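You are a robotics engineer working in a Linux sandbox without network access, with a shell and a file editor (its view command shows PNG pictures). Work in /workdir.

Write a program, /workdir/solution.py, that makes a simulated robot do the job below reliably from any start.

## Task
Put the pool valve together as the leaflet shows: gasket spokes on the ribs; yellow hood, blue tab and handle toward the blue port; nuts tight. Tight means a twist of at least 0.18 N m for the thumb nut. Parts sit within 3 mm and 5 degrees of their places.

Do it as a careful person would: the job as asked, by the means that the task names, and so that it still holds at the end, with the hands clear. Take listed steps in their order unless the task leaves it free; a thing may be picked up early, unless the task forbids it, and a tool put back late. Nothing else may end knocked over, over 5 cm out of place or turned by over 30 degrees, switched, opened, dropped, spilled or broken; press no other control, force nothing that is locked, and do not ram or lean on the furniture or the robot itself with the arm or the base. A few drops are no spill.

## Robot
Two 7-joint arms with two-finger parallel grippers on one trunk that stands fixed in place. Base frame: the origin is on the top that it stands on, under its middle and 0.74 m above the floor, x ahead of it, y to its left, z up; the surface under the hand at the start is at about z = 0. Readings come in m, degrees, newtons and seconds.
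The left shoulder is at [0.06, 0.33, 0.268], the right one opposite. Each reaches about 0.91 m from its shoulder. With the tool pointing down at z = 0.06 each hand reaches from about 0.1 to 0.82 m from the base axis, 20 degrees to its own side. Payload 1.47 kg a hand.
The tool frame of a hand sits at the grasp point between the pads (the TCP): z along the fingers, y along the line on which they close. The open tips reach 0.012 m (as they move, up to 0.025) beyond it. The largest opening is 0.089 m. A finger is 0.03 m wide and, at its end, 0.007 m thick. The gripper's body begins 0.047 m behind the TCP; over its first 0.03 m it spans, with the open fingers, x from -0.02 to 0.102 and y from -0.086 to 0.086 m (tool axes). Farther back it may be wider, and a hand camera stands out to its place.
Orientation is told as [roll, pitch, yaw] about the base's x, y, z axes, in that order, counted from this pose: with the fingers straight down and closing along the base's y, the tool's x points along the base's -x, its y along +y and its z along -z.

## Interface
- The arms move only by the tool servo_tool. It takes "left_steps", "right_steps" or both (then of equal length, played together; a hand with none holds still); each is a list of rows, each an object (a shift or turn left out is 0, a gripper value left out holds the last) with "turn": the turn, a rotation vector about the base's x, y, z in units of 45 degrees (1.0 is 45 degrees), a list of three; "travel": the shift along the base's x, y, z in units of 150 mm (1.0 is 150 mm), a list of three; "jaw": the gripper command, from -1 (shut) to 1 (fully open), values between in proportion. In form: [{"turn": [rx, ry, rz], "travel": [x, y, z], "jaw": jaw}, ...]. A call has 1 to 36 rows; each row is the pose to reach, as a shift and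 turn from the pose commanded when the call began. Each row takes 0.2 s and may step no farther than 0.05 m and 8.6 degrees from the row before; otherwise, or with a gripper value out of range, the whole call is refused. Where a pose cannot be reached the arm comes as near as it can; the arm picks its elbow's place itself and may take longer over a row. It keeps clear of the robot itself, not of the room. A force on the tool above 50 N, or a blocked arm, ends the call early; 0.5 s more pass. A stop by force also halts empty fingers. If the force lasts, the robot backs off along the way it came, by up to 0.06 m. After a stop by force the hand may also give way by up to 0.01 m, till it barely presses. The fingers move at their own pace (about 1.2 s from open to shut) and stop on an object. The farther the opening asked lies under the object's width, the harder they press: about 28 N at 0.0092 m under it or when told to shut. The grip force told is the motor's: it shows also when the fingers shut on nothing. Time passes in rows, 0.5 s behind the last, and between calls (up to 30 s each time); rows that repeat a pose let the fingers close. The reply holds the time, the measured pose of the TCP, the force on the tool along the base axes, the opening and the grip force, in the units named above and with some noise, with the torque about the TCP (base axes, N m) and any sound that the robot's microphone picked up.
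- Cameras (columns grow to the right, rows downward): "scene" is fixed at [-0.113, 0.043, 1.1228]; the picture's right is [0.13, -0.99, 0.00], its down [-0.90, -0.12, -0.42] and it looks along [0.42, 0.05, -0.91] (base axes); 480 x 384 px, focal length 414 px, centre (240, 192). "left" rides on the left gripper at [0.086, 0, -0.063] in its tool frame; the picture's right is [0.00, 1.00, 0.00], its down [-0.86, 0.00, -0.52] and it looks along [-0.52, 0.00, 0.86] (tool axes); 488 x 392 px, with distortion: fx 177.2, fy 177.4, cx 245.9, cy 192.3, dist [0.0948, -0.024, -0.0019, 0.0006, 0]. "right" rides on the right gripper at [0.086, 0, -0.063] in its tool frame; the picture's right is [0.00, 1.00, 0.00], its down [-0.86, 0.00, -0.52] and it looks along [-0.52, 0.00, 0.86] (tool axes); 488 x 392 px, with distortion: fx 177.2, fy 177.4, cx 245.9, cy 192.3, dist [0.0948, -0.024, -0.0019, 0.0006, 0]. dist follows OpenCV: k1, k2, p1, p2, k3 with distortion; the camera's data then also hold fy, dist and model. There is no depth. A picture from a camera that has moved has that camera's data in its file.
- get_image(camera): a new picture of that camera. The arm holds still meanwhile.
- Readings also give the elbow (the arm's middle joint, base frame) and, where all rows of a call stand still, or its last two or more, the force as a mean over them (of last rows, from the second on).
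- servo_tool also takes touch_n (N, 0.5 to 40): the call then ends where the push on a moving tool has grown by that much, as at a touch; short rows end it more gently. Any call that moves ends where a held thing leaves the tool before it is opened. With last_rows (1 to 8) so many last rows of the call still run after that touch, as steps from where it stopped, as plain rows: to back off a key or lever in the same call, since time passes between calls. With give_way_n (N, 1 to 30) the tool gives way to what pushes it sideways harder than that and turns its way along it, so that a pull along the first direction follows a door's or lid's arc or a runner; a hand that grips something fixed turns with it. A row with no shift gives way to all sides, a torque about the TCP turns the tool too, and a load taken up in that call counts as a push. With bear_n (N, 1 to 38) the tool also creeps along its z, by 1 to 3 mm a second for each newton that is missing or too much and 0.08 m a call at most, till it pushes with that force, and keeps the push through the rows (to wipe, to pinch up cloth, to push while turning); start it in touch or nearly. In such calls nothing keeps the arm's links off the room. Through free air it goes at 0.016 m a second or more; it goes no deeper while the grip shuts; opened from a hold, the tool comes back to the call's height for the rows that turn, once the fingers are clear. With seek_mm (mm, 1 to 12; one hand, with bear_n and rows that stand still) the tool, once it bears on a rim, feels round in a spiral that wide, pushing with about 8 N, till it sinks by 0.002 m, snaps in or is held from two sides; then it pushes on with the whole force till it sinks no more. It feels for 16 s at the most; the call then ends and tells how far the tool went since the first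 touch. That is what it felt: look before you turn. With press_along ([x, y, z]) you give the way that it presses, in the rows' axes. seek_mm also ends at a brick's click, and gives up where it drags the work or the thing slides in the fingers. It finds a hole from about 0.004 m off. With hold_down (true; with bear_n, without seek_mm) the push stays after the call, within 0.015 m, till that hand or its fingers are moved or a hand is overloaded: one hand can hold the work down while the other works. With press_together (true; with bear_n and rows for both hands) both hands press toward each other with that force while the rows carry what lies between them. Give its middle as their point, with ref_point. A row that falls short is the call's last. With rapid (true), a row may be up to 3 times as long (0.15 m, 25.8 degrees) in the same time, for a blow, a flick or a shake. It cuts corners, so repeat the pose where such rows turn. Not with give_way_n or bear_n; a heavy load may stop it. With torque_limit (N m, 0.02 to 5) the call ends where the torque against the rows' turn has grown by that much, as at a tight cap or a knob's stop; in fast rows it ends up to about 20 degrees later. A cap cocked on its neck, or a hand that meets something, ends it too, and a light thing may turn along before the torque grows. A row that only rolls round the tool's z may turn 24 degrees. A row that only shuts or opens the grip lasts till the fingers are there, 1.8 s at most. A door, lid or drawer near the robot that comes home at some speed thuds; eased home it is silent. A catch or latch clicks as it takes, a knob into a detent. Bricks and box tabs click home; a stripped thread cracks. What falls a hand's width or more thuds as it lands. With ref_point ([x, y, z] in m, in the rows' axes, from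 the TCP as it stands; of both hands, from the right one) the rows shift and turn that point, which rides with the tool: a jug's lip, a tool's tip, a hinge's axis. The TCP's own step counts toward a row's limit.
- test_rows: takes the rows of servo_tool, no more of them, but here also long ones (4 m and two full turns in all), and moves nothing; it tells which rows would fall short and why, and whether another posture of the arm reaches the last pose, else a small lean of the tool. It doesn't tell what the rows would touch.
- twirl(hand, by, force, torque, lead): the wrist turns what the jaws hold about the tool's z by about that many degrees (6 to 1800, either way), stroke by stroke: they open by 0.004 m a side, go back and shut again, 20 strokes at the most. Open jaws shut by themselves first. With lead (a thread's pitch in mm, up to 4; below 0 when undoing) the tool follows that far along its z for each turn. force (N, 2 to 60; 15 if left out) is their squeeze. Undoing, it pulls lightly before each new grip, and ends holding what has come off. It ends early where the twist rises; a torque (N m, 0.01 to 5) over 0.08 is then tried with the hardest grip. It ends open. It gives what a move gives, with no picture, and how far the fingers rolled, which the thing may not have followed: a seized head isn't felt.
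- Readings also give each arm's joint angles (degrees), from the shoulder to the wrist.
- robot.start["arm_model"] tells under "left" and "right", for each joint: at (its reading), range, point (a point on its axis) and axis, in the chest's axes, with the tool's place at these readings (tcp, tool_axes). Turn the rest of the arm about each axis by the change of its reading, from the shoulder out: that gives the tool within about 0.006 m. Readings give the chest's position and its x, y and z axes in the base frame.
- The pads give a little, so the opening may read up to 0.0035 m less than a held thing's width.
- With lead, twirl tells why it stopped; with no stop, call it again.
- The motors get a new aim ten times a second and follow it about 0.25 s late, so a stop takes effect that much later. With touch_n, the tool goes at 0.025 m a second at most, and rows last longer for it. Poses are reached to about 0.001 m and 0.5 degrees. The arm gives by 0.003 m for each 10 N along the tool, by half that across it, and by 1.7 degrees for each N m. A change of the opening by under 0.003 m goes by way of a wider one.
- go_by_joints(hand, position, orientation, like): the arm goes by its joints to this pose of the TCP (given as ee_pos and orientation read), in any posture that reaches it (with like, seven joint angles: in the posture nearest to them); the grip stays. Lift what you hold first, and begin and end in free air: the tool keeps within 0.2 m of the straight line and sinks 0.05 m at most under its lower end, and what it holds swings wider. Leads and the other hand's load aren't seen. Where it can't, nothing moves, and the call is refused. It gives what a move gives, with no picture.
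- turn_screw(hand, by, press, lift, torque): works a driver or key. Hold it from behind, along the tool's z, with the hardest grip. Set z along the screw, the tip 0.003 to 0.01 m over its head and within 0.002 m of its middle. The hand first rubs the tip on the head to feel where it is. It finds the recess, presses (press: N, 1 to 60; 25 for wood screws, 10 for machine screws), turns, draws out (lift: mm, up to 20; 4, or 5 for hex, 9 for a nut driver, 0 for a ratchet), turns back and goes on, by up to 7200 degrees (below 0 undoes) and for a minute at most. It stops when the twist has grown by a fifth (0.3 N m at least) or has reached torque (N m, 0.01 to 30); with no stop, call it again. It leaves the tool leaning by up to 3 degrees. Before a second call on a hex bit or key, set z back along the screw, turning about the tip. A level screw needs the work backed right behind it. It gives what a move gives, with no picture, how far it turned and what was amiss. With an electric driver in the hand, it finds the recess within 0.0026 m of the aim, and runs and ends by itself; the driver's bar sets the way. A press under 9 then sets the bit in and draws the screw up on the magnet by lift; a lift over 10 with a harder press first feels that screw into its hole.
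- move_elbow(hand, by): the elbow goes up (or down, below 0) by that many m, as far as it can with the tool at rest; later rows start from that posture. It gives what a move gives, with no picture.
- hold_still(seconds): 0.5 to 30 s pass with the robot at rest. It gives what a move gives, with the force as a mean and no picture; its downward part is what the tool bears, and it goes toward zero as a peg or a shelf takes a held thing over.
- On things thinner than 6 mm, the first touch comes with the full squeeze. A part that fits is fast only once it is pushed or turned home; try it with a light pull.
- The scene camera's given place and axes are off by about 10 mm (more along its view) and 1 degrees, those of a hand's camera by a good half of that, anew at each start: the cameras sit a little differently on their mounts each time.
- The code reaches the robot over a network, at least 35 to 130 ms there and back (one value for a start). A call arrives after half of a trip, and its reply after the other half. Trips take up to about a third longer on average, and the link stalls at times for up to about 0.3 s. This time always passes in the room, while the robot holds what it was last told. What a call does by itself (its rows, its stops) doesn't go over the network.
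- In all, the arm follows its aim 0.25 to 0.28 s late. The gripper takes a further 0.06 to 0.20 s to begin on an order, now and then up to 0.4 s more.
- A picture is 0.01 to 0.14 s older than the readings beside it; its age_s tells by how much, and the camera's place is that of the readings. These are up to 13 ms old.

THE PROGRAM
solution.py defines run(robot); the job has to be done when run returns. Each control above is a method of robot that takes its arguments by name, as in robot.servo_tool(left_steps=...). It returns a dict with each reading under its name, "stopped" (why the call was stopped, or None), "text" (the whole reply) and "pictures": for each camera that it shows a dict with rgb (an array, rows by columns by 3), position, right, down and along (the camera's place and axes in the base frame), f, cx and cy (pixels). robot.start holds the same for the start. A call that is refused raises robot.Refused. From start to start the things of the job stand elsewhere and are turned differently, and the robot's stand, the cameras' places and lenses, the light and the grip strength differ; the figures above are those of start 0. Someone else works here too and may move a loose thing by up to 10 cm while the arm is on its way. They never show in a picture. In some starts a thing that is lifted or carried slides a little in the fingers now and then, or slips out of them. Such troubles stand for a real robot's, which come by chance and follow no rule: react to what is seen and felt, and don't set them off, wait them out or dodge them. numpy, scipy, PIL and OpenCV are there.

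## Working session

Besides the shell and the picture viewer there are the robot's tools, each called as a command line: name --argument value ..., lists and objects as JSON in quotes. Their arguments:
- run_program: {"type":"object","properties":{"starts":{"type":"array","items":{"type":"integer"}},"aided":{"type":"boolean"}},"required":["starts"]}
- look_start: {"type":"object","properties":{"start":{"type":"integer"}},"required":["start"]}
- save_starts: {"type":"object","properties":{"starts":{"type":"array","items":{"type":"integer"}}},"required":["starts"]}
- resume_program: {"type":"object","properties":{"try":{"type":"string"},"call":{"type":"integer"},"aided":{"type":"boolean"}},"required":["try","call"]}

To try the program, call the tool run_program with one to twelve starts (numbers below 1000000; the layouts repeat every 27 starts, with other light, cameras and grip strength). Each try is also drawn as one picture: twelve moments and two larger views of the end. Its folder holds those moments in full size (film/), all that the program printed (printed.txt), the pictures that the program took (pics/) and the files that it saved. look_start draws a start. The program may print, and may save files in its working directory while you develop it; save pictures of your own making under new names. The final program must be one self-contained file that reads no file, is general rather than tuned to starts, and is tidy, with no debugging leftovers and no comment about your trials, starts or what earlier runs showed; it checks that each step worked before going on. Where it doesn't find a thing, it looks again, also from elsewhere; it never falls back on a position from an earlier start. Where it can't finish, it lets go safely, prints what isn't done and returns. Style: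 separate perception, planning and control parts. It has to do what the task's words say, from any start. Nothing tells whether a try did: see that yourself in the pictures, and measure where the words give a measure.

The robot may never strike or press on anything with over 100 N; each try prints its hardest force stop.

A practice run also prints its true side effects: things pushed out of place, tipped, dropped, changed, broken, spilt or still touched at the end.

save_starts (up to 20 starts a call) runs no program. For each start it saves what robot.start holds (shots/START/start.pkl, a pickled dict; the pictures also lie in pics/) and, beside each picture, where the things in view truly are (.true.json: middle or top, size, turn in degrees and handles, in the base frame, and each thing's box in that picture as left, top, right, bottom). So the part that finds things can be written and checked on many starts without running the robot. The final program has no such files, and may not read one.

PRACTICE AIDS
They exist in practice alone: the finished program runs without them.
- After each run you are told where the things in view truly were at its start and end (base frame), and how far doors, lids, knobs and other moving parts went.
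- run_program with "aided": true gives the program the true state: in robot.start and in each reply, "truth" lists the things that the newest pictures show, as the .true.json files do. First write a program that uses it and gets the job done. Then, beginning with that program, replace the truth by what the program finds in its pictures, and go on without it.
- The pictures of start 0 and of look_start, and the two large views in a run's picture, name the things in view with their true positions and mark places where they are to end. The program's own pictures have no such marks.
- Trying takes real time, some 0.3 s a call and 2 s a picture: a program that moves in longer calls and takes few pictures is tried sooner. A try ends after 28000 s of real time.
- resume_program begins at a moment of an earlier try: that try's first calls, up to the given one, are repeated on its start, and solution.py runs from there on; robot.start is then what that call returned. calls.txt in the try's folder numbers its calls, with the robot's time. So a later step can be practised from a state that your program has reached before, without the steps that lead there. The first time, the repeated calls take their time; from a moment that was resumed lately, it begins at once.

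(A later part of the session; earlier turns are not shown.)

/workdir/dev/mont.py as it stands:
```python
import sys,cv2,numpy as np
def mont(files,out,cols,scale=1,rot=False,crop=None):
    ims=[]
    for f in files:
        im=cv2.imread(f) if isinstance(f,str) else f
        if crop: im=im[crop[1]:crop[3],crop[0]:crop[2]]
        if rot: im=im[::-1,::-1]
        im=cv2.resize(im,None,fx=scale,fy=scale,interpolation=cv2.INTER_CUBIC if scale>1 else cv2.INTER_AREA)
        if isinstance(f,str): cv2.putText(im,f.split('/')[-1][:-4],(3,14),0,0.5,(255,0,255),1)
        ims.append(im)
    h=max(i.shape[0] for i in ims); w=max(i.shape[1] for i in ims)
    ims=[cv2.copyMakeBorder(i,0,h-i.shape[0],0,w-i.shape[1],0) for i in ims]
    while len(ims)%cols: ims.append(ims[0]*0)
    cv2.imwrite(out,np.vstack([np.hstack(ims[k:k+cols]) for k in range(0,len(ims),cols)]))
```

```bash
cd /workdir; cat src/d_search.py src/e_scene.py
```

```text
# ======================================================================================
# Perception: finding things by their colours
# ======================================================================================

PROBES = np.array([polar(np.sqrt((i + 0.5) / 500), 137.508 * i) for i in range(500)])
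NO_SHIFT = np.zeros((1, 3))
ON_TABLE = stiffness((15, 15, 4, 5, 5, 25))
SETTLED = stiffness((8, 8, 0.7, 1, 1, 12))
MAP_STEP = 0.004
PALE = ("white", "grey", "steel", "beige")
CONFUSED_WITH = {"steel": (*PALE, "black"), "chrome": (*PALE, "black"), "shiny": PALE, "white": PALE}


def shade(kind, height):
    """The colour that tells a thing from its ground; up on the black cover only the pin's shine does."""
    return kind.colour if kind.name != "pin" else "shiny" if height > 0.085 else "chrome"


def square(centre, half):
    return np.array([np.subtract(centre[:2], half), np.add(centre[:2], 1.001 * half)])


def table_map(views, colour, box, height, screens, wary=False):
    """How much each place at this height shows the colour in the views, and the places."""
    grid = table_grid(box, MAP_STEP, height)
    coarse = grid[1::3, 1::3]
    points = coarse.reshape(-1, 3)
    total, weights = np.zeros(grid.shape[:2]), np.full(grid.shape[:2], 1e-3)
    for view in views:
        seen = view.sees(points, screens, wary) / np.linalg.norm(points - view.eye.p, axis=1) ** 3
        weight = cv2.erode(cv2.resize(seen.reshape(coarse.shape[:2]), grid.shape[1::-1],
                                      interpolation=cv2.INTER_NEAREST), np.ones((3, 3)))
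        total, weights = total + weight * sample(view.likeness(colour), view.project(grid)), weights + weight
    return total / weights, grid


def distance_map(marked):
    return (cv2.distanceTransform(1 - marked.astype(np.uint8), cv2.DIST_L2, 3) * MAP_STEP).astype(np.float32)


class Table:
    """The outline of the table top, the wooden rests that stand on it, and where it is bare."""

    def __init__(self, views, screens):
        shown, grid = table_map(views, "table", WORK_AREA, 0.0, screens)
        patches = cv2.connectedComponents(cv2.erode((shown > 0.6).astype(np.uint8), np.ones((3, 3))))[1]
        sizes = np.bincount(patches.ravel())
        top = grid[(patches > 0) & (sizes[patches] > 500)][:, :2]
        self.sides, self.span = ConvexHull(top).equations, (top[:, 1].min(), top[:, 1].max())
        wood = cv2.morphologyEx((table_map(views, "wood", WORK_AREA, 0.012, screens)[0] > 0.45).astype(np.uint8),
                                cv2.MORPH_OPEN, np.ones((2, 2)))
        self.rest_distances = distance_map(wood)
        self.clutter_distances = distance_map(wood | (cv2.medianBlur(shown.astype(np.float32), 5) < 0.6))

    def inside(self, points):
        """How far within the table's edge the points lie."""
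        return -(points[..., :2] @ self.sides[:, :2].T + self.sides[:, 2]).max(-1)

    def from_rests(self, points):
        return sample(self.rest_distances, (points[..., 1::-1] - WORK_AREA[0, ::-1]) / MAP_STEP)

    def from_clutter(self, points):
        return sample(self.clutter_distances, (points[..., 1::-1] - WORK_AREA[0, ::-1]) / MAP_STEP)


class Finder:
    """Looks for things in some views, among the (shape, pose) screens that are known already."""

    def __init__(self, views, screens, table):
        self.views, self.screens, self.table = views, screens, table

    def nearest(self, shape, place, count):
        """A finder with only the views that show most of a place, from nearest."""
        points = place + 0.7 * shape.radius * np.c_[PROBES[::25], np.zeros(20)] + (0, 0, 0.01)
        merits = [view.sees(points, self.screens).mean() ** 2 / np.linalg.norm(view.eye.p - place) for view in self.views]
        return Finder([self.views[i] for i in np.argsort(merits)[::-1][:count]], self.screens, self.table)

    def blobs(self, kind, box, floor):
        """Places where the kind's colour stands out in a patch of about its size, plainest first."""
        size = min(kind.shape.radius, 0.12) / MAP_STEP
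        height = floor + min(kind.resting_poses[0](kind.shape.middle)[2], 0.03 if kind.shape.radius > 0.03 else 0.01)
        screens = [(shape, at) for shape, at in self.screens if kind.colour != "white" or shape not in (GASKET, COVER)]
        shown, grid = table_map(self.views, shade(kind, height), box, height, screens, wary=not floor)
        shown *= self.table.inside(grid) > 0.03
        relief = cv2.GaussianBlur(shown, (0, 0), 0.4 * size) - 0.9 * cv2.GaussianBlur(shown, (0, 0), 1.0 * size)
        peaks = np.argwhere((relief == maximum_filter(relief, int(size) + 1)) & (relief > 0.03))
        return [grid[tuple(at)] * (1, 1, 0) for at in sorted(peaks, key=lambda at: -relief[tuple(at)])]

    def colour_match(self, kind, pose, view, shifts):
        """Per shift of a thing how well its area agrees with its colour's, and how much of it is in sight."""
        shape, eye, centre = kind.shape, view.eye.p, pose(kind.shape.middle)
        across = unit(np.cross(centre - eye, (0.31, 0.53, 0.19)))
        probes = centre + 1.25 * shape.radius * PROBES @ [across, unit(np.cross(centre - eye, across))]
        rays = probes - eye
        reach, solid = shape.cast(pose.inv(eye), rays @ pose.R)
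        ground = eye + eye[2] / np.maximum(-rays[:, 2:], 1e-3) * rays
        points = np.where(solid[:, None] < 0, ground, eye + np.minimum(reach, 9)[:, None] * rays)
        seen = view.sees(points, self.screens) & ((self.table.inside(ground) > 0) | (solid >= 0) & (not shape.small))
        colours = np.array([s.colour for s in shape.solids] + ["none"])[solid]
        own = colours == kind.colour
        pixels, moves = view.project(probes), view.project(centre + shifts) - view.project(centre)

        def shown(group):
            likeness = view.likeness(shade(kind, centre[2]))
            return sample(likeness, pixels[seen & group] + moves[:, None]).sum(1), (seen & group).sum()

        (inside, area), (outside, around) = shown(own), shown(solid < 0)
        match = inside / (area + 0.5 * outside + 1) * (1 - outside / (around + 10))
        return match, area / max(own.sum(), 1)

    def mark_match(self, kind, pose, shifts=NO_SHIFT):
        """Per shift how much of a thing's mark shows its colour; a mark that no view shows counts a quarter."""
        corners = next(solid.corners for solid in kind.shape.solids if solid.colour == kind.mark)
        found, count = 0.25, 1.0
        for view in self.views:
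            eye = pose.inv(view.eye.p)
            rays = (2 * corners + corners.mean(0)) / 3 - eye
            reach, solid = kind.shape.cast(eye, rays)
            on_mark = np.array([s.colour == kind.mark for s in kind.shape.solids] + [False])[solid]
            points = pose(eye + reach[on_mark, None] * rays[on_mark])
            points = points[view.sees(points, self.screens)]
            found = found + 8 * sample(view.likeness(kind.mark), view.project(points + shifts[:, None])).sum(1) / len(rays)
            count += 8 * len(points) / len(rays)
        return found / count

    def agreement(self, kind, pose, shifts=NO_SHIFT):
        """The colour match over all views; what none of them shows well counts for little."""
        matches, shares = zip(*[self.colour_match(kind, pose, view, shifts) for view in self.views])
        match = np.square(shares) @ matches / max(np.square(shares).sum(), 0.25)
        return match * (0.5 + 0.5 * ramp(self.mark_match(kind, pose, shifts), 0, 0.7)) if kind.mark else match

    def best_shift(self, kind, pose, reach):
        shifts = table_grid(square((0, 0), reach), reach / 4).reshape(-1, 3)
        match = self.agreement(kind, pose, shifts)
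        return match.max(), pose.shifted(shifts[match.argmax()])

    def sight(self, kind, pose, firmness=ON_TABLE, spreads=QUICK):
        """Fits a thing near a pose; gives a rating, 0 to about 1, of whether it is truly there, and the pose."""
        pose, support = fit(kind.shape, pose, self.views, firmness, self.screens, spreads)
        return self.agreement(kind, pose)[0] * np.sqrt(0.2 + 1.6 * support), pose

    def standing_out(self, kind, pose):
        """The share of a thing that its best view shows against a ground that is not of like colour."""
        alike = CONFUSED_WITH.get(shade(kind, pose(kind.shape.middle)[2]), ())
        confusing = np.array([False] + [shape.solids[0].colour in alike for shape, _ in self.screens])
        shares = []
        for eye in (view.eye.p for view in self.views if alike):
            rays = pose(kind.shape.inner[::5]) - eye
            reaches = [shape.cast(at.inv(eye), rays @ at.R, -2 * MM - 0.03 * shape.radius)[0] for shape, at in self.screens]
            shares.append(1 - confusing[np.argmin([np.full(len(rays), 9.0)] + reaches, axis=0)].mean())
        return max(shares, default=1.0)

    def credit(self, kind, rating, pose, floor):
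        """A sighting with its rating lowered unless the thing has room, rests on something and stands out.

        Up on the valve, plain edges make up for a ground of like colour.
        """
        inner = pose(kind.shape.inner)
        if any((shape.distance(at.inv(inner)) < -1.5 * MM).mean() > 0.08 for shape, at in self.screens):
            return 0.0, pose
        by_edges = ramp(rating, 0.62, 0.85) if floor > RESTS_TOP else 0.0
        factor = 0.35 + 0.65 * max(ramp(self.standing_out(kind, pose), 0.1, 0.6), by_edges)
        if kind.shape.small:
            lowest = pose(kind.shape.corners)[:, 2].min() - floor
            afloat = min(abs(lowest - support) for support in ([0] if floor else kind.supports))
            factor *= (1 - 0.3 * ramp(afloat, 2 * MM, 6 * MM)) * ramp(lowest, -0.015, -0.004)
        if kind.name in ("nut", "spring"):
            factor *= 1 if pose.tilt < 30 else 0.85 if pose.tilt < 70 else 0.95
        return rating * factor, pose

    def floor_under(self, place, below):
        """The height of what a small thing at this place would rest on, if that is lower than `below`."""
        eye, rays = place * (1, 1, 0) + 3 * Z, np.c_[0.012 * PROBES[::20], np.full(25, -3.0)]
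        tops = np.array([3 * (1 - shape.cast(at.inv(eye), rays @ at.R)[0]) for shape, at in self.screens if not shape.small])
        return np.max(tops, where=tops < below, initial=0.0)

    def guesses(self, kind, place, floor, reach):
        """For each way of resting about a place the few (pose, floor) that cover the thing's colour best."""
        floors = {floor}
        if kind.shape.small:
            floors = {self.floor_under(place, floor + RESTS_TOP)} | (floors if floor < RESTS_TOP else set())
        tried = sorted(((*self.best_shift(kind, pose.shifted(place + floor * Z), reach), floor)
                        for floor in floors for pose in kind.resting_poses), key=by_score, reverse=True)
        stances = {}
        for match, pose, floor in tried:
            stance = np.r_[pose.R[:, 2], pose.p[2] / 0.03, pose.R[:, 0] * (kind.period == 360 and not kind.mark) / 5]
            alike = stances.setdefault((round(pose.tilt), floor), [])
            if match > max(0.15, 0.7 * tried[0][0]) and len(alike) < 4 and not any(np.allclose(stance, s, atol=0.1) for s in alike):
                alike.append(stance)
                yield pose, floor

    def examine(self, kind, place, floor=0.0):
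        """The best sighting of a thing that rests about a place, at this height or on something low there."""
        shape, best = kind.shape, (0.0, Pose(place), floor)
        reach, near = min(0.45 * shape.radius, 0.1), self.nearest(shape, place, 3)
        for pose, floor in self.nearest(shape, place, 1).guesses(kind, place, floor, reach):
            turns = (0,) if shape.small else np.array([0, -1, 1]) * kind.yaw_step / 3
            pose = pose if shape.small else near.best_shift(kind, pose, reach)[1]
            _, pose = max((near.best_shift(kind, pose.turned(rotation(Z, turn), pose(shape.middle)), reach / 3)
                           for turn in turns), key=by_score)
            if kind.mark:
                pose = max((pose @ upright(0, 0, 0, turn) for turn in range(0, 360, 10)),
                           key=lambda turned: self.mark_match(kind, turned).max())
            sighting = near.sight(kind, pose, SETTLED if shape.small else ON_TABLE)
            best = max(best, (*near.credit(kind, *sighting, floor), floor), key=by_score)
        rating, pose, floor = best
        if not rating:
            return rating, pose
        again, freed = near.credit(kind, *near.sight(kind, pose, spreads=QUICK if shape.small else THOROUGH), floor)
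        return max((rating, pose), (again * (0.9 if shape.small else 1), freed), key=by_score)

    def follow(self, kind, pose):
        """The best sighting of a thing last seen at a pose, which may have been misjudged or moved."""
        place = pose(kind.shape.middle) * (1, 1, 0)
        lowest = pose(kind.shape.corners)[:, 2].min()
        floor = self.floor_under(place, max(lowest, 0.002) + 0.006)
        rating, pose = self.credit(kind, *self.sight(kind, self.best_shift(kind, pose, 0.008)[1], spreads=THOROUGH), floor)
        sightings = [(rating * (0.88 if kind.shape.small else 1), pose)]
        if kind.shape.small or kind.name == "handle" or rating < kind.sure + 0.15:
            sightings.append(self.examine(kind, place, floor * (lowest > RESTS_TOP)))
        if max(sightings, key=by_score)[0] < kind.sure:
            sightings += self.search(kind, square(place, 0.13))
        return max(sightings, key=by_score)

    def search(self, kind, box=WORK_AREA, count=1, floor=0.0):
        """(rating, pose) of the likeliest things of a kind that rest within a box, best first."""
        sightings = []
        for place in self.blobs(kind, box, floor)[:count + 5]:
            if sum(rating > kind.sure for rating, _ in sightings) < count:
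                sightings.append(self.examine(kind, place, floor))
        distinct = []
        for rating, pose in sorted(sightings, key=by_score, reverse=True):
            middle = pose(kind.shape.middle)
            if all(np.linalg.norm(middle - other(kind.shape.middle)) > kind.shape.radius for _, other in distinct):
                distinct.append((rating, pose))
        return distinct

# ======================================================================================
# Perception: what is where
# ======================================================================================

STOCK = {"leaflet": 1, "body": 1, "cover": 1, "rotor": 1, "gasket": 1, "handle": 1, "nut": 4, "washer": 1, "spring": 1, "pin": 1}
LOOK_ALIKES = (("leaflet",), ("body",), ("cover",), ("rotor",), ("gasket",), ("handle",), ("nut",), ("washer", "spring", "pin"))
FAINT = 0.3
VALVE_FLOORS = (0.058, 0.085)


class Thing:
    """A thing at its last known pose, with the near views that show it there.

    `misses` lists the tool poses at which the fingers failed to take it, and `doubts` counts
    the signs that it is not held as supposed.
    """

    def __init__(self, kind, pose):
        self.kind, self.pose, self.views, self.misses = kind, kind.canonical(pose), [], []
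        self.placed, self.astray, self.doubts = False, False, 0

    @property
    def corners(self):
        return self.pose(self.kind.shape.corners)

    @property
    def middle(self):
        return self.pose(self.kind.shape.middle)


class Scene:
    """The things found so far, each where it was last seen."""

    def __init__(self, shoulders):
        self.fixtures = [(POLE, Pose())] + [(ARM_BASE, upright(*shoulder[:2])) for shoulder in shoulders]
        self.things, self.mistakes, self.walls, self.table = [], [], [], None

    def all(self, name):
        return [thing for thing in self.things if thing.kind.name == name]

    def one(self, name):
        return self.all(name)[0]

    def missing(self, names=STOCK):
        return [name for name in names if len(self.all(name)) < STOCK[name]]

    def loose(self, name=None):
        return [thing for thing in self.things if not thing.placed and thing.kind.name not in ("body", "leaflet")
                and name in (None, thing.kind.name)]

    def riders(self, thing):
        """The small loose things that lie on top of a large one."""
        def rides(other):
            around = other.middle + other.kind.shape.radius * np.c_[PROBES[::10], np.zeros(50)] * 0.7
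            below = np.vstack([around - depth * Z for depth in (0.004, 0.008, 0.012, 0.016)])
            higher = thing.pose.inv(other.middle)[2] > 0.006 and thing.pose.tilt < 45
            return higher and thing.kind.shape.distance(thing.pose.inv(below)).min() < 0

        return [other for other in self.loose() if other.kind.shape.small and not thing.kind.shape.small and rides(other)]

    def over_valve(self, place, margin=0.0):
        return any(np.linalg.norm((place - body.pose.p)[:2]) < 0.09 + margin for body in self.all("body"))

    def solids(self, *without):
        return self.fixtures + [(thing.kind.shape, thing.pose) for thing in self.things if thing not in without]

    def fence_in(self):
        """Sets bounds at the table's two ends, beyond which other furniture may stand."""
        low, high = self.table.span
        self.walls = [(WALL, upright(0, high)), (WALL, upright(0, low, yaw=180))]

    def finder(self, views, *without):
        return Finder(views, self.solids(*without), self.table)

    def take_stock(self, views, names=STOCK, box=WORK_AREA):
        """Adds those of the missing things that the views show."""
        for group in LOOK_ALIKES:
            sightings = [(rating, Thing(KINDS[name], pose)) for name in self.missing(names) if name in group
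                         for rating, pose in self.finder(views).search(KINDS[name], box, STOCK[name] - len(self.all(name)))]
            for rating, thing in sorted(sightings, key=by_score, reverse=True):
                taken = any(np.linalg.norm(thing.middle - other.middle) < 0.02 for other in self.things
                            if other.kind.name in group)
                if rating > FAINT and not taken and self.missing([thing.kind.name]):
                    note("stock", thing.kind.name, round(rating, 2), thing.pose)
                    self.things.append(thing)

    def trust(self, kind, pose):
        """Less than 1 where such a thing was supposed before and then not found, and 0 where one is fitted."""
        middle = pose(kind.shape.middle)
        if any(thing.placed and np.linalg.norm(middle - thing.middle) < 0.025 for thing in self.all(kind.name)):
            return 0.0
        return 0.8 ** sum(wrong is kind and np.linalg.norm(middle - at) < 0.015 for wrong, at in self.mistakes)

    def sightings(self, views, kind, place):
        """(rating, pose) of things of a kind round a place, on the table or, if the place is up there, on the valve."""
        found = self.finder(views).search(kind, square(place, 0.2)) if views else []
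        if views and self.over_valve(place, 0.04) and place[2] > RESTS_TOP:
            box = square(self.one("body").pose.p, 0.1)
            found += [(rating * ramp(rating, 0.3, 0.65), pose) for floor in VALVE_FLOORS
                      for rating, pose in self.finder(views).search(kind, box, 1, floor) if self.over_valve(pose(kind.shape.middle))]
        return [(rating * self.trust(kind, pose), pose) for rating, pose in found]

    def track(self, thing, *views):
        """Finds a thing anew with further near views; gives the rating.

        If the newest view alone shows it better elsewhere, it was moved after the others were taken.
        """
        kind, eye = thing.kind, views[-1].eye.p
        thing.views = thing.views[-2:] + list(views)
        rating, pose = self.finder(thing.views, thing).follow(kind, thing.pose)
        for fresh in (list(views), [views[-1]]):
            if rating < kind.sure + 0.1 and len(fresh) < len(thing.views):
                newer, moved = self.finder(fresh, thing).follow(kind, thing.pose)
                aside = np.cross(moved(kind.shape.middle) - thing.middle, unit(thing.middle - eye))
                if newer > rating + 0.1 and np.linalg.norm(aside) > 0.008:
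                    rating, pose, thing.views = newer, moved, fresh
        note("  track", kind.name, rating, pose, len(thing.views))
        if rating > FAINT:
            thing.pose = kind.canonical(pose)
        return rating

    def forget(self, thing):
        self.things.remove(thing)
        self.mistakes.append((thing.kind, thing.middle))

    def refit_leaflet(self, views):
        """Places the leaflet anew, erring toward the work; its panels look alike, so its whole length is scanned."""
        leaflet = self.one("leaflet")
        finder, pose = self.finder(views, leaflet), upright(*leaflet.pose.p[:2], 0, leaflet.pose.yaw)
        pose = max((pose @ Pose(along * X) for along in np.linspace(-0.2, 0.2, 27)),
                   key=lambda slid: finder.agreement(leaflet.kind, slid)[0])
        near = finder.nearest(LEAFLET, pose.p, 6)
        guess = near.best_shift(leaflet.kind, pose, 0.02)[1]
        pose = near.sight(leaflet.kind, guess, stiffness((15, 15, 0.1, 0.05, 0.05, 5)), (6, 4, 2.5, 1.5))[1]
        leaflet.pose = pose.shifted(-0.004 * pose.R[:, 1])

    def calibrate(self, views):
        """Fits the valve body and the cameras' mounts together; gives the share of edges found."""
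        body, cameras = self.one("body"), list({id(view.camera): view.camera for view in views}.values())
        body.pose, support = fit(BODY, upright(*body.pose.p[:2], 0, body.pose.yaw), views,
                                 stiffness((10, 10, 0.02, 0.01, 0.01, 5)), self.solids(body), (5, 3, 2, 1.2, 0.8, 0.7), cameras)
        return support
```

```bash
cd /workdir; cat dev/show.sh; cat dev/devtail.py; cat dev/t23.py; grep -n "SETBACK\|choose\|INSPECT" runs/026_start46/notes.txt | cut -c1-220 | head -60
```

```text
#!/bin/bash
# show.sh RUN [from-pattern] : the notes, shortened
f=$(ls -d /workdir/runs/$1*/ | tail -1)notes.txt
sed -n "/${2:-STEP}/,\$p" $f | grep -v "picture\|stock\| call .*changed by as much" | sed -E 's/stopped in row [0-9]+ \([a-z]+ hand\): //; s/the force on the tool changed by as much as was asked/TOUCH/; s/; the commanded pose.*(got|one)//; s/ +/ /g; s/\[ /[/g; s/ None//' | grep -v "${3:-zzzz}" | cut -c1-${W:-230}


# ---- development only ----
import pickle, time, traceback
_CLOCK = [0.0]; _STEP = [0.0]
def _ps(a):
    if isinstance(a, Pose): return '(%.1f %.1f %.1f y%.1f t%.1f)' % (*(a.p * 1e3), a.yaw, a.tilt)
    if isinstance(a, (float, np.floating)): return '%.4g' % a
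    if isinstance(a, np.ndarray): return np.array2string(a, precision=4 if np.abs(a).max(initial=0) < 1 else 2, suppress_small=True, max_line_width=300)
    return str(a)
_TRUTH = []
def note(*a):
    extra = ''
    poses = [x for x in a if isinstance(x, Pose)]
    if len(a) > 1 and isinstance(a[1], str) and a[1] in KINDS and poses:
        mid = poses[0](KINDS[a[1]].shape.middle)
        c = [t for t in _TRUTH if t['name'].split()[-1] == a[1]]
        if c:
            t = min(c, key=lambda t: np.linalg.norm(t['centre'] - mid))
            extra = '| err %s true y%.0f t%.0f' % (np.round((mid - t['centre']) * 1e3, 1), t['yaw'], t['tilt'])
    print('%6.1f' % _CLOCK[0], *[_ps(x) for x in a], extra, file=_NOTES, flush=True)
_NOTES = open('notes.txt', 'w')
class _Recorder:
    def __init__(s, robot):
        s._r = robot; s.start = robot.start; s.Refused = robot.Refused; s._f = open('log.pkl', 'wb'); s._n = 0
        _CLOCK[0] = _STEP[0] = robot.start['clock']
        pickle.dump(('start', {}, dict(robot.start)), s._f)
    def __getattr__(s, name):
        def call(**kw):
            s._n += 1
            if _CLOCK[0] - _STEP[0] > globals().get('CAP', 330): raise SystemError('step too long')
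            try: r = getattr(s._r, name)(**kw)
            except s.Refused as e:
                pickle.dump((name, kw, 'REFUSED ' + str(e)), s._f); s._f.flush(); note('REFUSED', s._n, name, e); raise
            pickle.dump((name, kw, dict(r)), s._f); s._f.flush()
            _CLOCK[0] = r.get('clock', _CLOCK[0])
            if name == 'get_image':
                note('  picture', s._n, kw['camera'])
                t = r.get('truth') or []
                _TRUTH[:] = t.get('things', []) if isinstance(t, dict) else t
            elif r.get('stopped') or 'sound' in r.get('text', ''): note('   call', s._n, name, r.get('stopped'), [l for l in r['text'].split('\n') if 'sound' in l])
            return r
        return call
_run = run
def run(robot):
    t = time.time(); c = time.process_time()
    try: _run(_Recorder(robot))
    except Exception: print(traceback.format_exc()[-120:]); traceback.print_exc(file=_NOTES)
    note('END real', time.time() - t, 'cpu', time.process_time() - c); print('END clock %.0f real %.0f' % (_CLOCK[0], time.time() - t))
def _save_state(F, name):
    sc = F.scene
    pickle.dump(dict(things=[(t.kind.name, t.pose.p, t.pose.R, t.placed) for t in sc.things], table=dict(vars(sc.table)),
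                     cams=[(a.camera.mount.p, a.camera.mount.R, a.camera.table_tint) for a in F.place.arms],
                     model=F.robot.start['arm_model']), open(name, 'wb'))
def _load_state(F, name):
    S = pickle.load(open(name, 'rb')); sc = F.scene
    for n, p, R, placed in S['things']:
        t = Thing(KINDS[n], Pose(p, R)); t.placed = placed; sc.things.append(t)
    sc.table = Table.__new__(Table); vars(sc.table).update(S['table']); vars(sc.table).setdefault('clutter_distances', sc.table.rest_distances)
    sc.fence_in()
    for a, (p, R, tint) in zip(F.place.arms, S['cams']): a.camera.mount, a.camera.table_tint = Pose(p, R), tint
_advance = Fitter.advance
def _advance_saving(F, seat):
    if globals().get('RESUME') and not getattr(F, '_resumed', False):
        F._resumed = True
        for s in F.seats:
            near = [t for t in F.scene.all(s.kind.name) if t.placed and np.linalg.norm(t.pose.p - s.pose.p) < 0.01]
            if near: s.part = near[0]
        seat.turns = 0; return
    index = F.seats.index(seat)
    if index >= globals().get('STOP_AT', 99): raise SystemError('stop')
    if seat.turns == 1: _save_state(F, 'state_%d.pkl' % F.robot._n); note('STEP', index, seat.kind.name, 'after call', F.robot._n); F._since = _CLOCK[0]
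    _STEP[0] = getattr(F, '_since', 0) or F.robot.start['clock']
    _advance(F, seat)
Fitter.advance = _advance_saving
if globals().get('SKIP_SCREW'):
    _tighten = Fitter.tighten
    def _no_tighten(F, nut, seat):
        seat.skip = F.seats.index(seat) != 5 + int(abs(F.robot.start['left_ee_pos'][0]) * 1e4 + 0.5) % 4
        return min(F.arms, key=lambda a: np.linalg.norm(a.tool.p - seat.pose.p)) if seat.skip else _tighten(F, nut, seat)
    Fitter.tighten = _no_tighten
    _inspect = Workplace.inspect
    Workplace.inspect = lambda W, arm, thing, seat: getattr(seat, 'skip', False) or _inspect(W, arm, thing, seat)
if globals().get('RESUME'):
    _init = Fitter.__init__
    def _init2(F, robot):
        robot.start = dict(robot.start); robot.start.setdefault('arm_model', pickle.load(open(RESUME, 'rb'))['model'])
        robot._n = int(RESUME.split('_')[-1][:-4])
        _init(F, robot); _load_state(F, RESUME)
    Fitter.__init__ = _init2; Workplace.survey = lambda s: None
from eng import *
run,a,b=sys.argv[1],float(sys.argv[2]),float(sys.argv[3]); L=load(run)
for i,(n,kw,r) in enumerate(L):
    if isinstance(r,str) or not a<=r.get('clock',-1)<=b: continue
    side='left' if 'left_steps' in kw or kw.get('hand')=='left' or kw.get('camera')=='left' else 'right' if 'right_steps' in kw or kw.get('hand')=='right' or kw.get('camera')=='right' else None
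    rows=kw.get(f'{side}_steps',[])
    s='%d %.1f %s %s n=%d '%(i,r['clock'],n[:5],side,len(rows))
    if rows: s+='last %s jaw %.2f '%(np.round(np.array(rows[-1]['travel'])*150,1),rows[-1]['jaw'])
    if side and side+'_ee_pos' in r: s+='pos %s gap %.1f F %s'%(np.round(np.array(r[side+'_ee_pos'])*1e3,1),r[side+'_finger_gap']*1e3,r[side+'_contact_force'])
    t=r.get('truth') or []; t=t.get('things',[]) if isinstance(t,dict) else t
    if n=='get_image': s+=str([(x['name'].split()[-1],x['centre'],x['yaw'],x['tilt']) for x in t if x['name'].split()[-1] in sys.argv[4:]])
    print(s,{k:v for k,v in kw.items() if 'steps' not in k and k not in('hand','camera')} or '',(r.get('stopped') or '')[:40])
43:  65.9 choose gasket (430.5 304.2 0.1 y5.9 t0.2) to_seat 1.63 right (418.3 276.7 26.1 y65.9 t179.8) | err [-0.5  0.2  0.1] true y66 t0
66: 120.2 INSPECT gasket 0.8165 (289.6 150.4 52.5 y29.8 t0.1) [2.58 0.26] 1 | err [-0.4  0.4  2.5] true y90 t0
68: 120.2 choose rotor (239.7 594.8 15.4 y90.5 t16.5) to_seat 1.306 left (234.4 621.2 106.3 y90.5 t163.5) 
91: 165.9 INSPECT rotor 0.7688 (289.4 149.7 60.4 y-89.3 t0.6) [0.8505 0.8897] 1 | err [-0.4 -1.   0.4] true y-90 t0
93: 165.9 choose washer (465.5 57.2 0.0 y-0.0 t0.2) to_seat 0.955 right (465.4 57.2 25.7 y50.0 t179.8) | err [-0.5  0.2  0. ] true y-141 t0
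115: 207.2 INSPECT washer 0.9059 (290.7 150.8 80.7 y14.9 t3.5) [2.93 2.08] 1 | err [0.8 0.9 2.7] true y-127 t0
117: 207.2 choose spring (557.2 411.3 -0.3 y-0.0 t1.5) to_seat 1.487 left (557.1 413.7 32.1 y79.9 t174.1) | err [-0.1  0.1 -0.3] true y41 t0
141: 251.0 INSPECT spring 1.015 (289.3 151.3 84.2 y-120.1 t4.1) [0.88 2.46] 1 | err [-0.3  0.5  0.1] true y-83 t0
143: 251.0 choose cover (215.4 -89.7 -0.0 y91.8 t0.1) to_seat 0.9215 left (215.3 -89.7 35.4 y-78.2 t179.9) | err [ 0.1  0.5 -0.8] true y92 t0
174: 298.8 INSPECT cover 0.9474 (290.1 149.7 84.4 y-89.9 t0.3) [0.7491 0.3277] 1 | err [ 0.   0.6 -1.4] true y-91 t0
176: 298.8 choose nut (158.2 72.7 1.3 y0.0 t0.6) to_seat 0.7 right (158.4 72.7 30.8 y80.0 t179.4) | err [1.2 0.7 0.8] true y172 t0
186: 321.5 SETBACK the nut slipped out of the fingers 
193: 337.9 choose nut (280.7 -216.9 -0.3 y0.0 t1.0) to_seat 0.4517 left (281.2 -216.9 29.2 y-70.0 t179.0) | err [-0.1  0.1 -0.8] true y-39 t0
243: 454.4 INSPECT nut 0.8405 (341.2 96.0 95.4 y-90.0 t0.7) [3.13 0.4 ] 1 | err [-1.7 -1.   2.9] true y-45 t0
246: 458.7 INSPECT nut 0.8447 (343.3 97.1 93.1 y-92.3 t1.1) [0.1631 0.6853] 2 | err [ 0.1 -0.1  0.6] true y-45 t0
248: 458.7 choose nut (285.0 -271.1 0.1 y0.0 t1.8) to_seat 1.248 left (285.5 -270.4 29.6 y-70.0 t178.2) | err [-0.9  0.1 -0.4] true y103 t0
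296: 573.6 INSPECT nut 0.8872 (238.2 204.3 95.8 y-90.0 t1.3) [3.51 0.76] 1 | err [1.4 1.4 3.3] true y112 t0
299: 577.7 INSPECT nut 0.8262 (236.6 202.7 92.9 y-87.2 t2.5) [0.36 1.49] 2 | err [-0.1 -0.1  0.4] true y112 t0
301: 577.7 choose nut (433.7 -291.6 0.3 y-0.0 t0.5) to_seat 0.4863 right (433.7 -291.9 29.8 y-0.0 t179.5) | err [-0.3  0.3 -0.2] true y-9 t0
311: 601.1 SETBACK the nut slipped out of the fingers 
317: 612.4 choose nut (426.4 -301.4 12.6 y-59.2 t89.8) to_seat 5.798 right (401.7 -316.1 30.0 y30.8 t135.2) | err [1.1 0.2 0.6] true y-57 t90
327: 643.6 SETBACK the right arm did not get to its pose 
329: 645.6 SETBACK the right arm did not get to its pose 
359: 741.0 INSPECT nut 0.8992 (342.1 201.9 94.7 y-90.0 t0.4) [2.22 0.22] 1 | err [-0.9 -1.2  2.2] true y-150 t0
361: 741.0 SETBACK there is no way to take the nut as it seems to lie 
466: 977.8 SETBACK there is no way to take the nut as it seems to lie 
563:1207.2 SETBACK there is no way to take the nut as it seems to lie 
```

```bash
cd /workdir; cat src/b_models.py; cat dev/t9.py; cat dev/eng.py
```

```text
# ======================================================================================
# Models: the gripper and the things on the table (solids in mm)
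# ======================================================================================

FULL_GAP = 0.0889
CAMERA = Pose((0.0862, 0, -0.063), np.array([(0, 1, 0), (-0.8552, 0, -0.5183), (-0.5183, 0, 0.8552)]).T)
DOWN = np.diag([-1.0, 1.0, -1.0])


def tip_reach(gap):
    """How far the finger tips stand beyond the TCP at this opening."""
    return np.sqrt(0.055 ** 2 - (gap / 2 - 0.009) ** 2) - 0.0299


def polar(radius, degrees):
    return radius * np.cos(np.radians(degrees)), radius * np.sin(np.radians(degrees))


def link(a, b, radius, half_width):
    return Solid([(x, *np.add(end, polar(radius, turn))) for x in (-half_width, half_width)
                  for end in (a, b) for turn in range(0, 360, 45)], "black")


def slab(outline, half_width, colour):
    """An outline in x and z, spread evenly to both sides in y."""
    return Solid([(x, y, z) for x, z in outline for y in (-half_width, half_width)], colour)


@lru_cache(maxsize=None)
def fingers(gap):
    inner, tip, solids = gap / 2 / MM, tip_reach(gap) / MM - 0.8, []
    for s in (-1, 1):
        joint, elbow = (s * (inner + 11), tip - 46), (s * (inner + 26), tip - 61)
        solids += [block((-14.8, 14.8), (s * inner, s * (inner + 7.5)), (tip - 39, tip), "black"),
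                   block((-9, 9), (s * (inner + 5), s * (inner + 12.5)), (tip - 46, tip - 9), "black"),
                   link(joint, (s * 20, -76), 7.5, 15), link(joint, elbow, 7, 7), link(elbow, (s * 35, -91), 7, 7)]
    return Shape(*solids, block((-20, 20), (-50, 50), (-80, -47), "white"))


STUDS = [np.array([*polar(75, turn), 0]) for turn in (45, 225, 135, 315)]
BODY = Shape(
    barrel(83.6, (0, 5.5), "beige"), barrel(65, (1, 84), "beige"), barrel(87.7, (74.7, 85), "beige"),
    barrel(57.9, (50, 120), None), barrel((57.9, 60.8), (80.9, 85), None), barrel(50.1, (8, 50), None),
    *[block((-55, 55), (-4.45, 4.45), (7, 50), "beige", turn) for turn in (0, 60, 120)],
    barrel(13.3, (7, 50), "beige"), barrel(5.8, (12, 50), None),
    *[barrel(2.7, (85, 105.6), "steel", at) for at in STUDS],
    *[barrel(radius, span, colour, (0, 0, 42), axis) for axis, ring in ((X, "blue"), (Y, "black"), (-X, "black"))
      for radius, span, colour in ((27.5, (87.5, 105.5), ring), (15.5, (87.5, 105.5), None))])
GASKET = Shape(barrel(56.4, (0, 8), "black"), barrel(50, (0, 8), None),
               *[block((-54, 54), (-3.55, 3.55), (0, 8), "black", turn) for turn in (0, 60, 120)],
               barrel(13.1, (0, 8), "black"), barrel(6, (0, 8), None))
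ROTOR = Shape(
    barrel(55, (-2, 8), "grey"), barrel(17.8, (8, 18.3), "grey"), barrel(8.9, (18.3, 67), "grey"),
    barrel(4.5, (-16, -2), "grey"), slab([(s * x, z) for s in (-1, 1) for x, z in ((7.6, 67), (7.6, 87.2), (4.8, 90))], 3.8, "grey"),
    barrel(3.8, (-3.8, 3.8), None, (0, 0, 79.5), Y),
    Solid([(*polar(r, turn), z) for turn in (-32, 0, 32)
           for r, z in ((18.6, 8), (18.6, 18.3), (54.8, 8), (48.3, 18.3))], "yellow"))
WASHER = Shape(barrel(17, (0, 6), "white"), barrel(10.1, (0, 6), None))
SPRING = Shape(barrel(15, (0, 24), "steel"), barrel(11.7, (0, 24), None))
COVER = Shape(barrel(87.7, (0, 8), "black"), barrel(26, (8, 40.5), "black"), barrel(9.5, (0, 41), None),
              *[barrel(3.3, (0, 8.3), None, at) for at in STUDS], prism([(80, -13), (80, 13), (104, 0)], (2, 10), "blue"))
NUT = Shape(barrel(7.5, (0, 6), "brass"), barrel(12.6, (6, 17), "brass"), barrel(3.3, (0, 16), None),
            barrel((3.3, 4.2), (16, 17), None))
HANDLE = Shape(
    slab([(-19.7, 0), (-19.7, 23.6), (9, 23.6), (9, 0)], 12.2, "red"),
    slab([(9, 0), (9, 23.6), (71.8, 21.4), (71.8, 3.4)], 12.2, "red"),
    slab([(71.8, 3.4), (71.8, 21.4), (112.3, 26.1), (112.3, 13.8)], 12.2, "red"),
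    slab([(51.6, 5), (74.4, 5), (63.3, -33.9), (70.1, -33.9)], 3.5, "red"),
    block((-8.3, 8.3), (-4.6, 4.6), (0, 23.6), None), barrel(3.8, (-12.2, 12.2), None, (0, 0, 12.3), Y))
PIN = Shape(barrel(8, (-15.6, 0), "steel"), barrel(3, (0, 28.6), "steel"), barrel((3, 1.5), (28.6, 31.2), "steel"))
LEAFLET = Shape(Solid([(x, y, z) for x in (-210, 210) for y, z in ((-96, 0), (45, 265), (50, 265), (96, 0))], "grey"))
ARM_BASE = Shape(barrel(69, (0, 16), "white"), barrel(55, (16, 200), "white"), barrel(64, (200, 320), "white"))
OWN_COLUMN = Shape(barrel(80, (60, 320), "white"))
OTHER_COLUMN = Shape(barrel(100, (120, 560), "white"))
WALL = Shape(block((-1000, 1000), (15, 300), (0, 380), "white"), block((-1000, 1000), (100, 300), (380, 900), "white"))
RESTS_TOP = 0.033
POLE = Shape(block((-130, 55), (-45, 45), (0, 130), "black"), block((-130, 10), (-30, 30), (130, 900), "black"))


def resting(shape, R):
    """The pose in which a shape with this attitude touches z = 0 and has its middle over the origin."""
    x, y, _ = R @ shape.middle
    return Pose((-x, -y, -(shape.corners @ R[2]).min()), R)


class Kind:
    """A sort of thing: its shape, its symmetry about z in degrees (0: round) and how it may rest.

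    `rests` lists attitudes, each with the height of its support; `mark` is a second colour
    that tells which way the thing points.
    """

    def __init__(self, name, shape, colour, period, yaw_step, rests=((np.eye(3), 0),), mark=None, sure=0.6):
        self.name, self.shape, self.colour, self.period, self.mark = name, shape, colour, period, mark
        self.yaw_step, self.sure, self.resting_poses = yaw_step, sure, []
        self.supports = {support * MM for _, support in rests}
        for attitude, support in rests:
            for yaw in np.arange(0, max(period, 1) if abs(attitude[2, 2]) > 0.999 else 360, yaw_step):
                self.resting_poses.append(resting(shape, rotation(Z, yaw) @ attitude).shifted(support * MM * Z))

    def canonical(self, pose):
        """The same placement, told with z up where both ends are alike, and x level where a round thing lies."""
        if self.name in ("gasket", "washer", "spring") and pose.tilt > 90:
            pose = pose @ Pose(2 * self.shape.middle[2] * Z, rotation(X, 180))
        if not self.period:
            axis = pose.R[:, 2]
            x = unit(np.cross(Z if abs(axis[2]) < 0.9 else Y, axis))
            pose = Pose(pose.p, np.c_[x, np.cross(axis, x), axis])
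        return pose


FLAT, ON_SIDE = np.eye(3), rotation(X, 90)
KINDS = {kind.name: kind for kind in (
    Kind("body", BODY, "beige", 360, 15, mark="blue", sure=0.4),
    Kind("leaflet", LEAFLET, "grey", 360, 8, sure=0.5),
    Kind("gasket", GASKET, "black", 60, 10, ((FLAT, 0), (FLAT, 12)), sure=0.5),
    Kind("rotor", ROTOR, "grey", 360, 30, [(FLAT, 6)] + [
        (rotation((*polar(1, way), 0), lean), 0) for lean, step in ((17, 45), (120, 90)) for way in range(0, 360, step)],
        mark="yellow"),
    Kind("washer", WASHER, "white", 0, 45),
    Kind("spring", SPRING, "steel", 0, 30, ((FLAT, 0), (ON_SIDE, 0)), sure=0.7),
    Kind("cover", COVER, "black", 360, 15, mark="blue", sure=0.5),
    Kind("nut", NUT, "brass", 0, 24, [(rotation(X, lean), 0) for lean in (0, 180, 90, 50)]),
    Kind("handle", HANDLE, "red", 360, 15, ((ON_SIDE, 0), (ON_SIDE.T, 0), (FLAT, 0), (rotation(Y, -22), 0))),
    Kind("pin", PIN, "steel", 0, 20, ((ON_SIDE, 10), (ON_SIDE, 0)), sure=0.5))}
from eng import *
import sys
LOUD[0]=False
def fake(n):
    S=pickle.load(open(f'/workdir/shots/{n}/start.pkl','rb'))
    class R: start=S
    F=Fitter(R); sc=F.scene; T=all_truth(n)
    B=json.load(open('/workdir/dev/bodies.json')).get(str(n))
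    if not B: return None
    sc.things.append(Thing(KINDS['body'],upright(B[0],B[1],0,-90)))
    wood=np.zeros(table_grid(WORK_AREA,MAP_STEP).shape[:2],bool); G=table_grid(WORK_AREA,MAP_STEP)
    for t in T:
        k=NAMES.get(t['name']); c=np.array(t['centre'])
        if not k:
            loc=(G-c)@rotation(Z,t['yaw']); wood|=(abs(loc[...,0])<t['size'][0]/2)&(abs(loc[...,1])<t['size'][1]/2); continue
        Rm=rotation(Z,t['yaw'])
        if k=='rotor': Rm=rotation((1,n%3-1,0),t['tilt'])@Rm
        if k=='handle': Rm=Rm@(ON_SIDE if n%2 else ON_SIDE.T) if t['tilt']>60 else Rm@rotation(Y,-t['tilt'])
        if k=='pin': Rm=Rm@ON_SIDE
        if k=='leaflet': Rm=Rm
        sc.things.append(Thing(KINDS[k],Pose(c-Rm@KINDS[k].shape.middle,Rm)))
    tb=sc.table=Table.__new__(Table); lo,hi=B[1]-0.66,B[1]+0.66; tb.span=(max(lo,-0.84),min(hi,0.84))
    tb.sides=ConvexHull([(0,tb.span[0]),(0,tb.span[1]),(0.74,tb.span[0]),(0.74,tb.span[1])]).equations
    tb.rest_distances=tb.clutter_distances=distance_map(wood)
    sc.fence_in(); return F
if __name__=='__main__':
  for n in [int(a) for a in sys.argv[1:]] or range(27):
    F=fake(n)
    if not F: print(n,'no body'); continue
    sc=F.scene; out=[]; t0=time.time()
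    for seat in seats_on(sc.one('body').pose):
        L=sc.loose(seat.kind.name)
        if not L: out.append(seat.kind.name[:3]+':?'); continue
        th=min(L,key=lambda t:np.linalg.norm(t.middle-seat.pose.p)); t1=time.time()
        rid=sc.riders(th)
        r=F.place.routes(th,seat); p=r.best_pick({a:0 for a in F.arms})
        if p is None: s='NONE'
        else:
            leg=r.next_leg(*p); tool=th.pose@p[1].tool
            s='%s%s%.0f/%.1f'%(p[0].side[0],'' if leg.seat else 'H' if leg.taken else 'T',180-tool.tilt,leg.cost)
        out.append('%s:%s%s%s'%(seat.kind.name[:3],s,'+rider' if rid else '','(%.0fs)'%(time.time()-t1) if time.time()-t1>2 else ''))
        th.pose=seat.pose; th.placed=True
    print(n,' '.join(out),flush=True)
import glob,json,sys,time,pickle
sys.path.append('/workdir/dev')
for _f in sorted(glob.glob('/workdir/src/[a-z]_*.py')): exec(compile(open(_f).read(),_f,'exec'))
from mont import mont
np.set_printoptions(suppress=True,linewidth=200,precision=2)
def tp(r,s): return Pose(r[s+'_ee_pos'],Rotation.from_euler('xyz',r[s+'_orientation'],degrees=True).as_matrix()@np.diag([-1,1,-1]))
def ps(p): return '(%.1f %.1f %.1f y%.1f t%.1f)'%(*(p.p*1e3),p.yaw,p.tilt)
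def overlay(v,items,scale=5,pad=12,box=None,gamma=0.8,rot=True,screens=(),dot=14):
    T=[Trace(s,p,v,screens,2) for s,p in items]; px=np.vstack([t.pixels for t in T]+[np.zeros((0,2))])
    if box is None:
        if not len(px): return np.zeros((50,50,3),np.uint8)
        box=[*np.maximum(px.min(0)-pad,0).astype(int),*np.minimum(px.max(0)+pad,v.size).astype(int)]
    im=(255*(v.image[box[1]:box[3],box[0]:box[2],::-1]/255)**gamma).astype(np.uint8)
    if scale>50: scale=scale/max(im.shape)
    im=cv2.resize(im,None,fx=scale,fy=scale,interpolation=cv2.INTER_CUBIC)
    for p in px:
        q=((p-box[:2]+0.5)*scale-0.5); cv2.circle(im,tuple((q*16).astype(int)),dot,(0,255,0),-1,cv2.LINE_AA,4)
    return im[::-1,::-1].copy() if rot else im
FULL=[0,0,488,392]
NAMES={'spoked gasket':'gasket','valve rotor':'rotor','thrust washer':'washer','valve spring':'spring','valve cover':'cover','thumb nut':'nut','valve handle':'handle','handle pin':'pin','leaflet':'leaflet'}
def truth(n):
    T={}
    for f in glob.glob(f'/workdir/shots/{n}/pics/*.true.json'):
        for t in json.load(open(f))['things']: T[t['name'],tuple(t['centre'])]=t
    return list(T.values())
def note(*a):
    def f(a):
        if isinstance(a,Pose): return ps(a)
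        if isinstance(a,(float,np.floating)): return '%.4g'%a
        if isinstance(a,np.ndarray): return np.array2string(a,precision=4 if np.abs(a).max(initial=0)<1 else 2,suppress_small=True,max_line_width=300)
        return str(a)
    if LOUD[0]: print(*[f(x) for x in a],flush=True)
LOUD=[True]
def load(run):
    f=open(glob.glob(f'/workdir/runs/{run}*/log.pkl')[0],'rb'); L=[]
    while True:
        try: L.append(pickle.load(f))
        except EOFError: return L
def all_truth(n):
    T={}
    for m in (n%27,n%27+27):
        for t in truth(m): T.setdefault((t['name'],tuple(np.round(t['centre'],2))),t)
    return list(T.values())
def compare(scene,n):
    T=all_truth(n); out=[]
    for th in scene.things:
        c=[t for t in T if NAMES.get(t['name'])==th.kind.name]
        if c:
            t=min(c,key=lambda t:np.linalg.norm(t['centre']-th.middle)); out.append('%s %.0f/%.0f'%(th.kind.name[:4],1e3*np.linalg.norm(t['centre']-th.middle),th.pose.tilt-t['tilt']))
    return ' '.join(out)+' MISSING '+str(scene.missing())
def state(run,call):
    """A Fitter with the saved state, its arms as after that call, and the log."""
    L=load(run); S=pickle.load(open(glob.glob(f'/workdir/runs/{run}*/state_{call}.pkl')[0],'rb'))
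    class R: start=dict(L[0][2],arm_model=S['model'])
    F=Fitter(R); sc=F.scene
    for n,p,Rm,placed in S['things']:
        t=Thing(KINDS[n],Pose(p,Rm)); t.placed=placed; sc.things.append(t)
    sc.table=Table.__new__(Table); vars(sc.table).update(S['table']); sc.fence_in()
    for a,(p,Rm,tint) in zip(F.place.arms,S['cams']): a.camera.mount,a.camera.table_tint=Pose(p,Rm),tint
    return F,L
def view_at(F,L,n,first=0):
    nm,kw,r=L[n-first]; a=F.place.arms[kw['camera']=='right']; a.read(L[n-first-1][2])
    v=View(r['pictures'][a.side],a.camera,a.tool,a.gap); v.truth=r.get('truth'); return v
```

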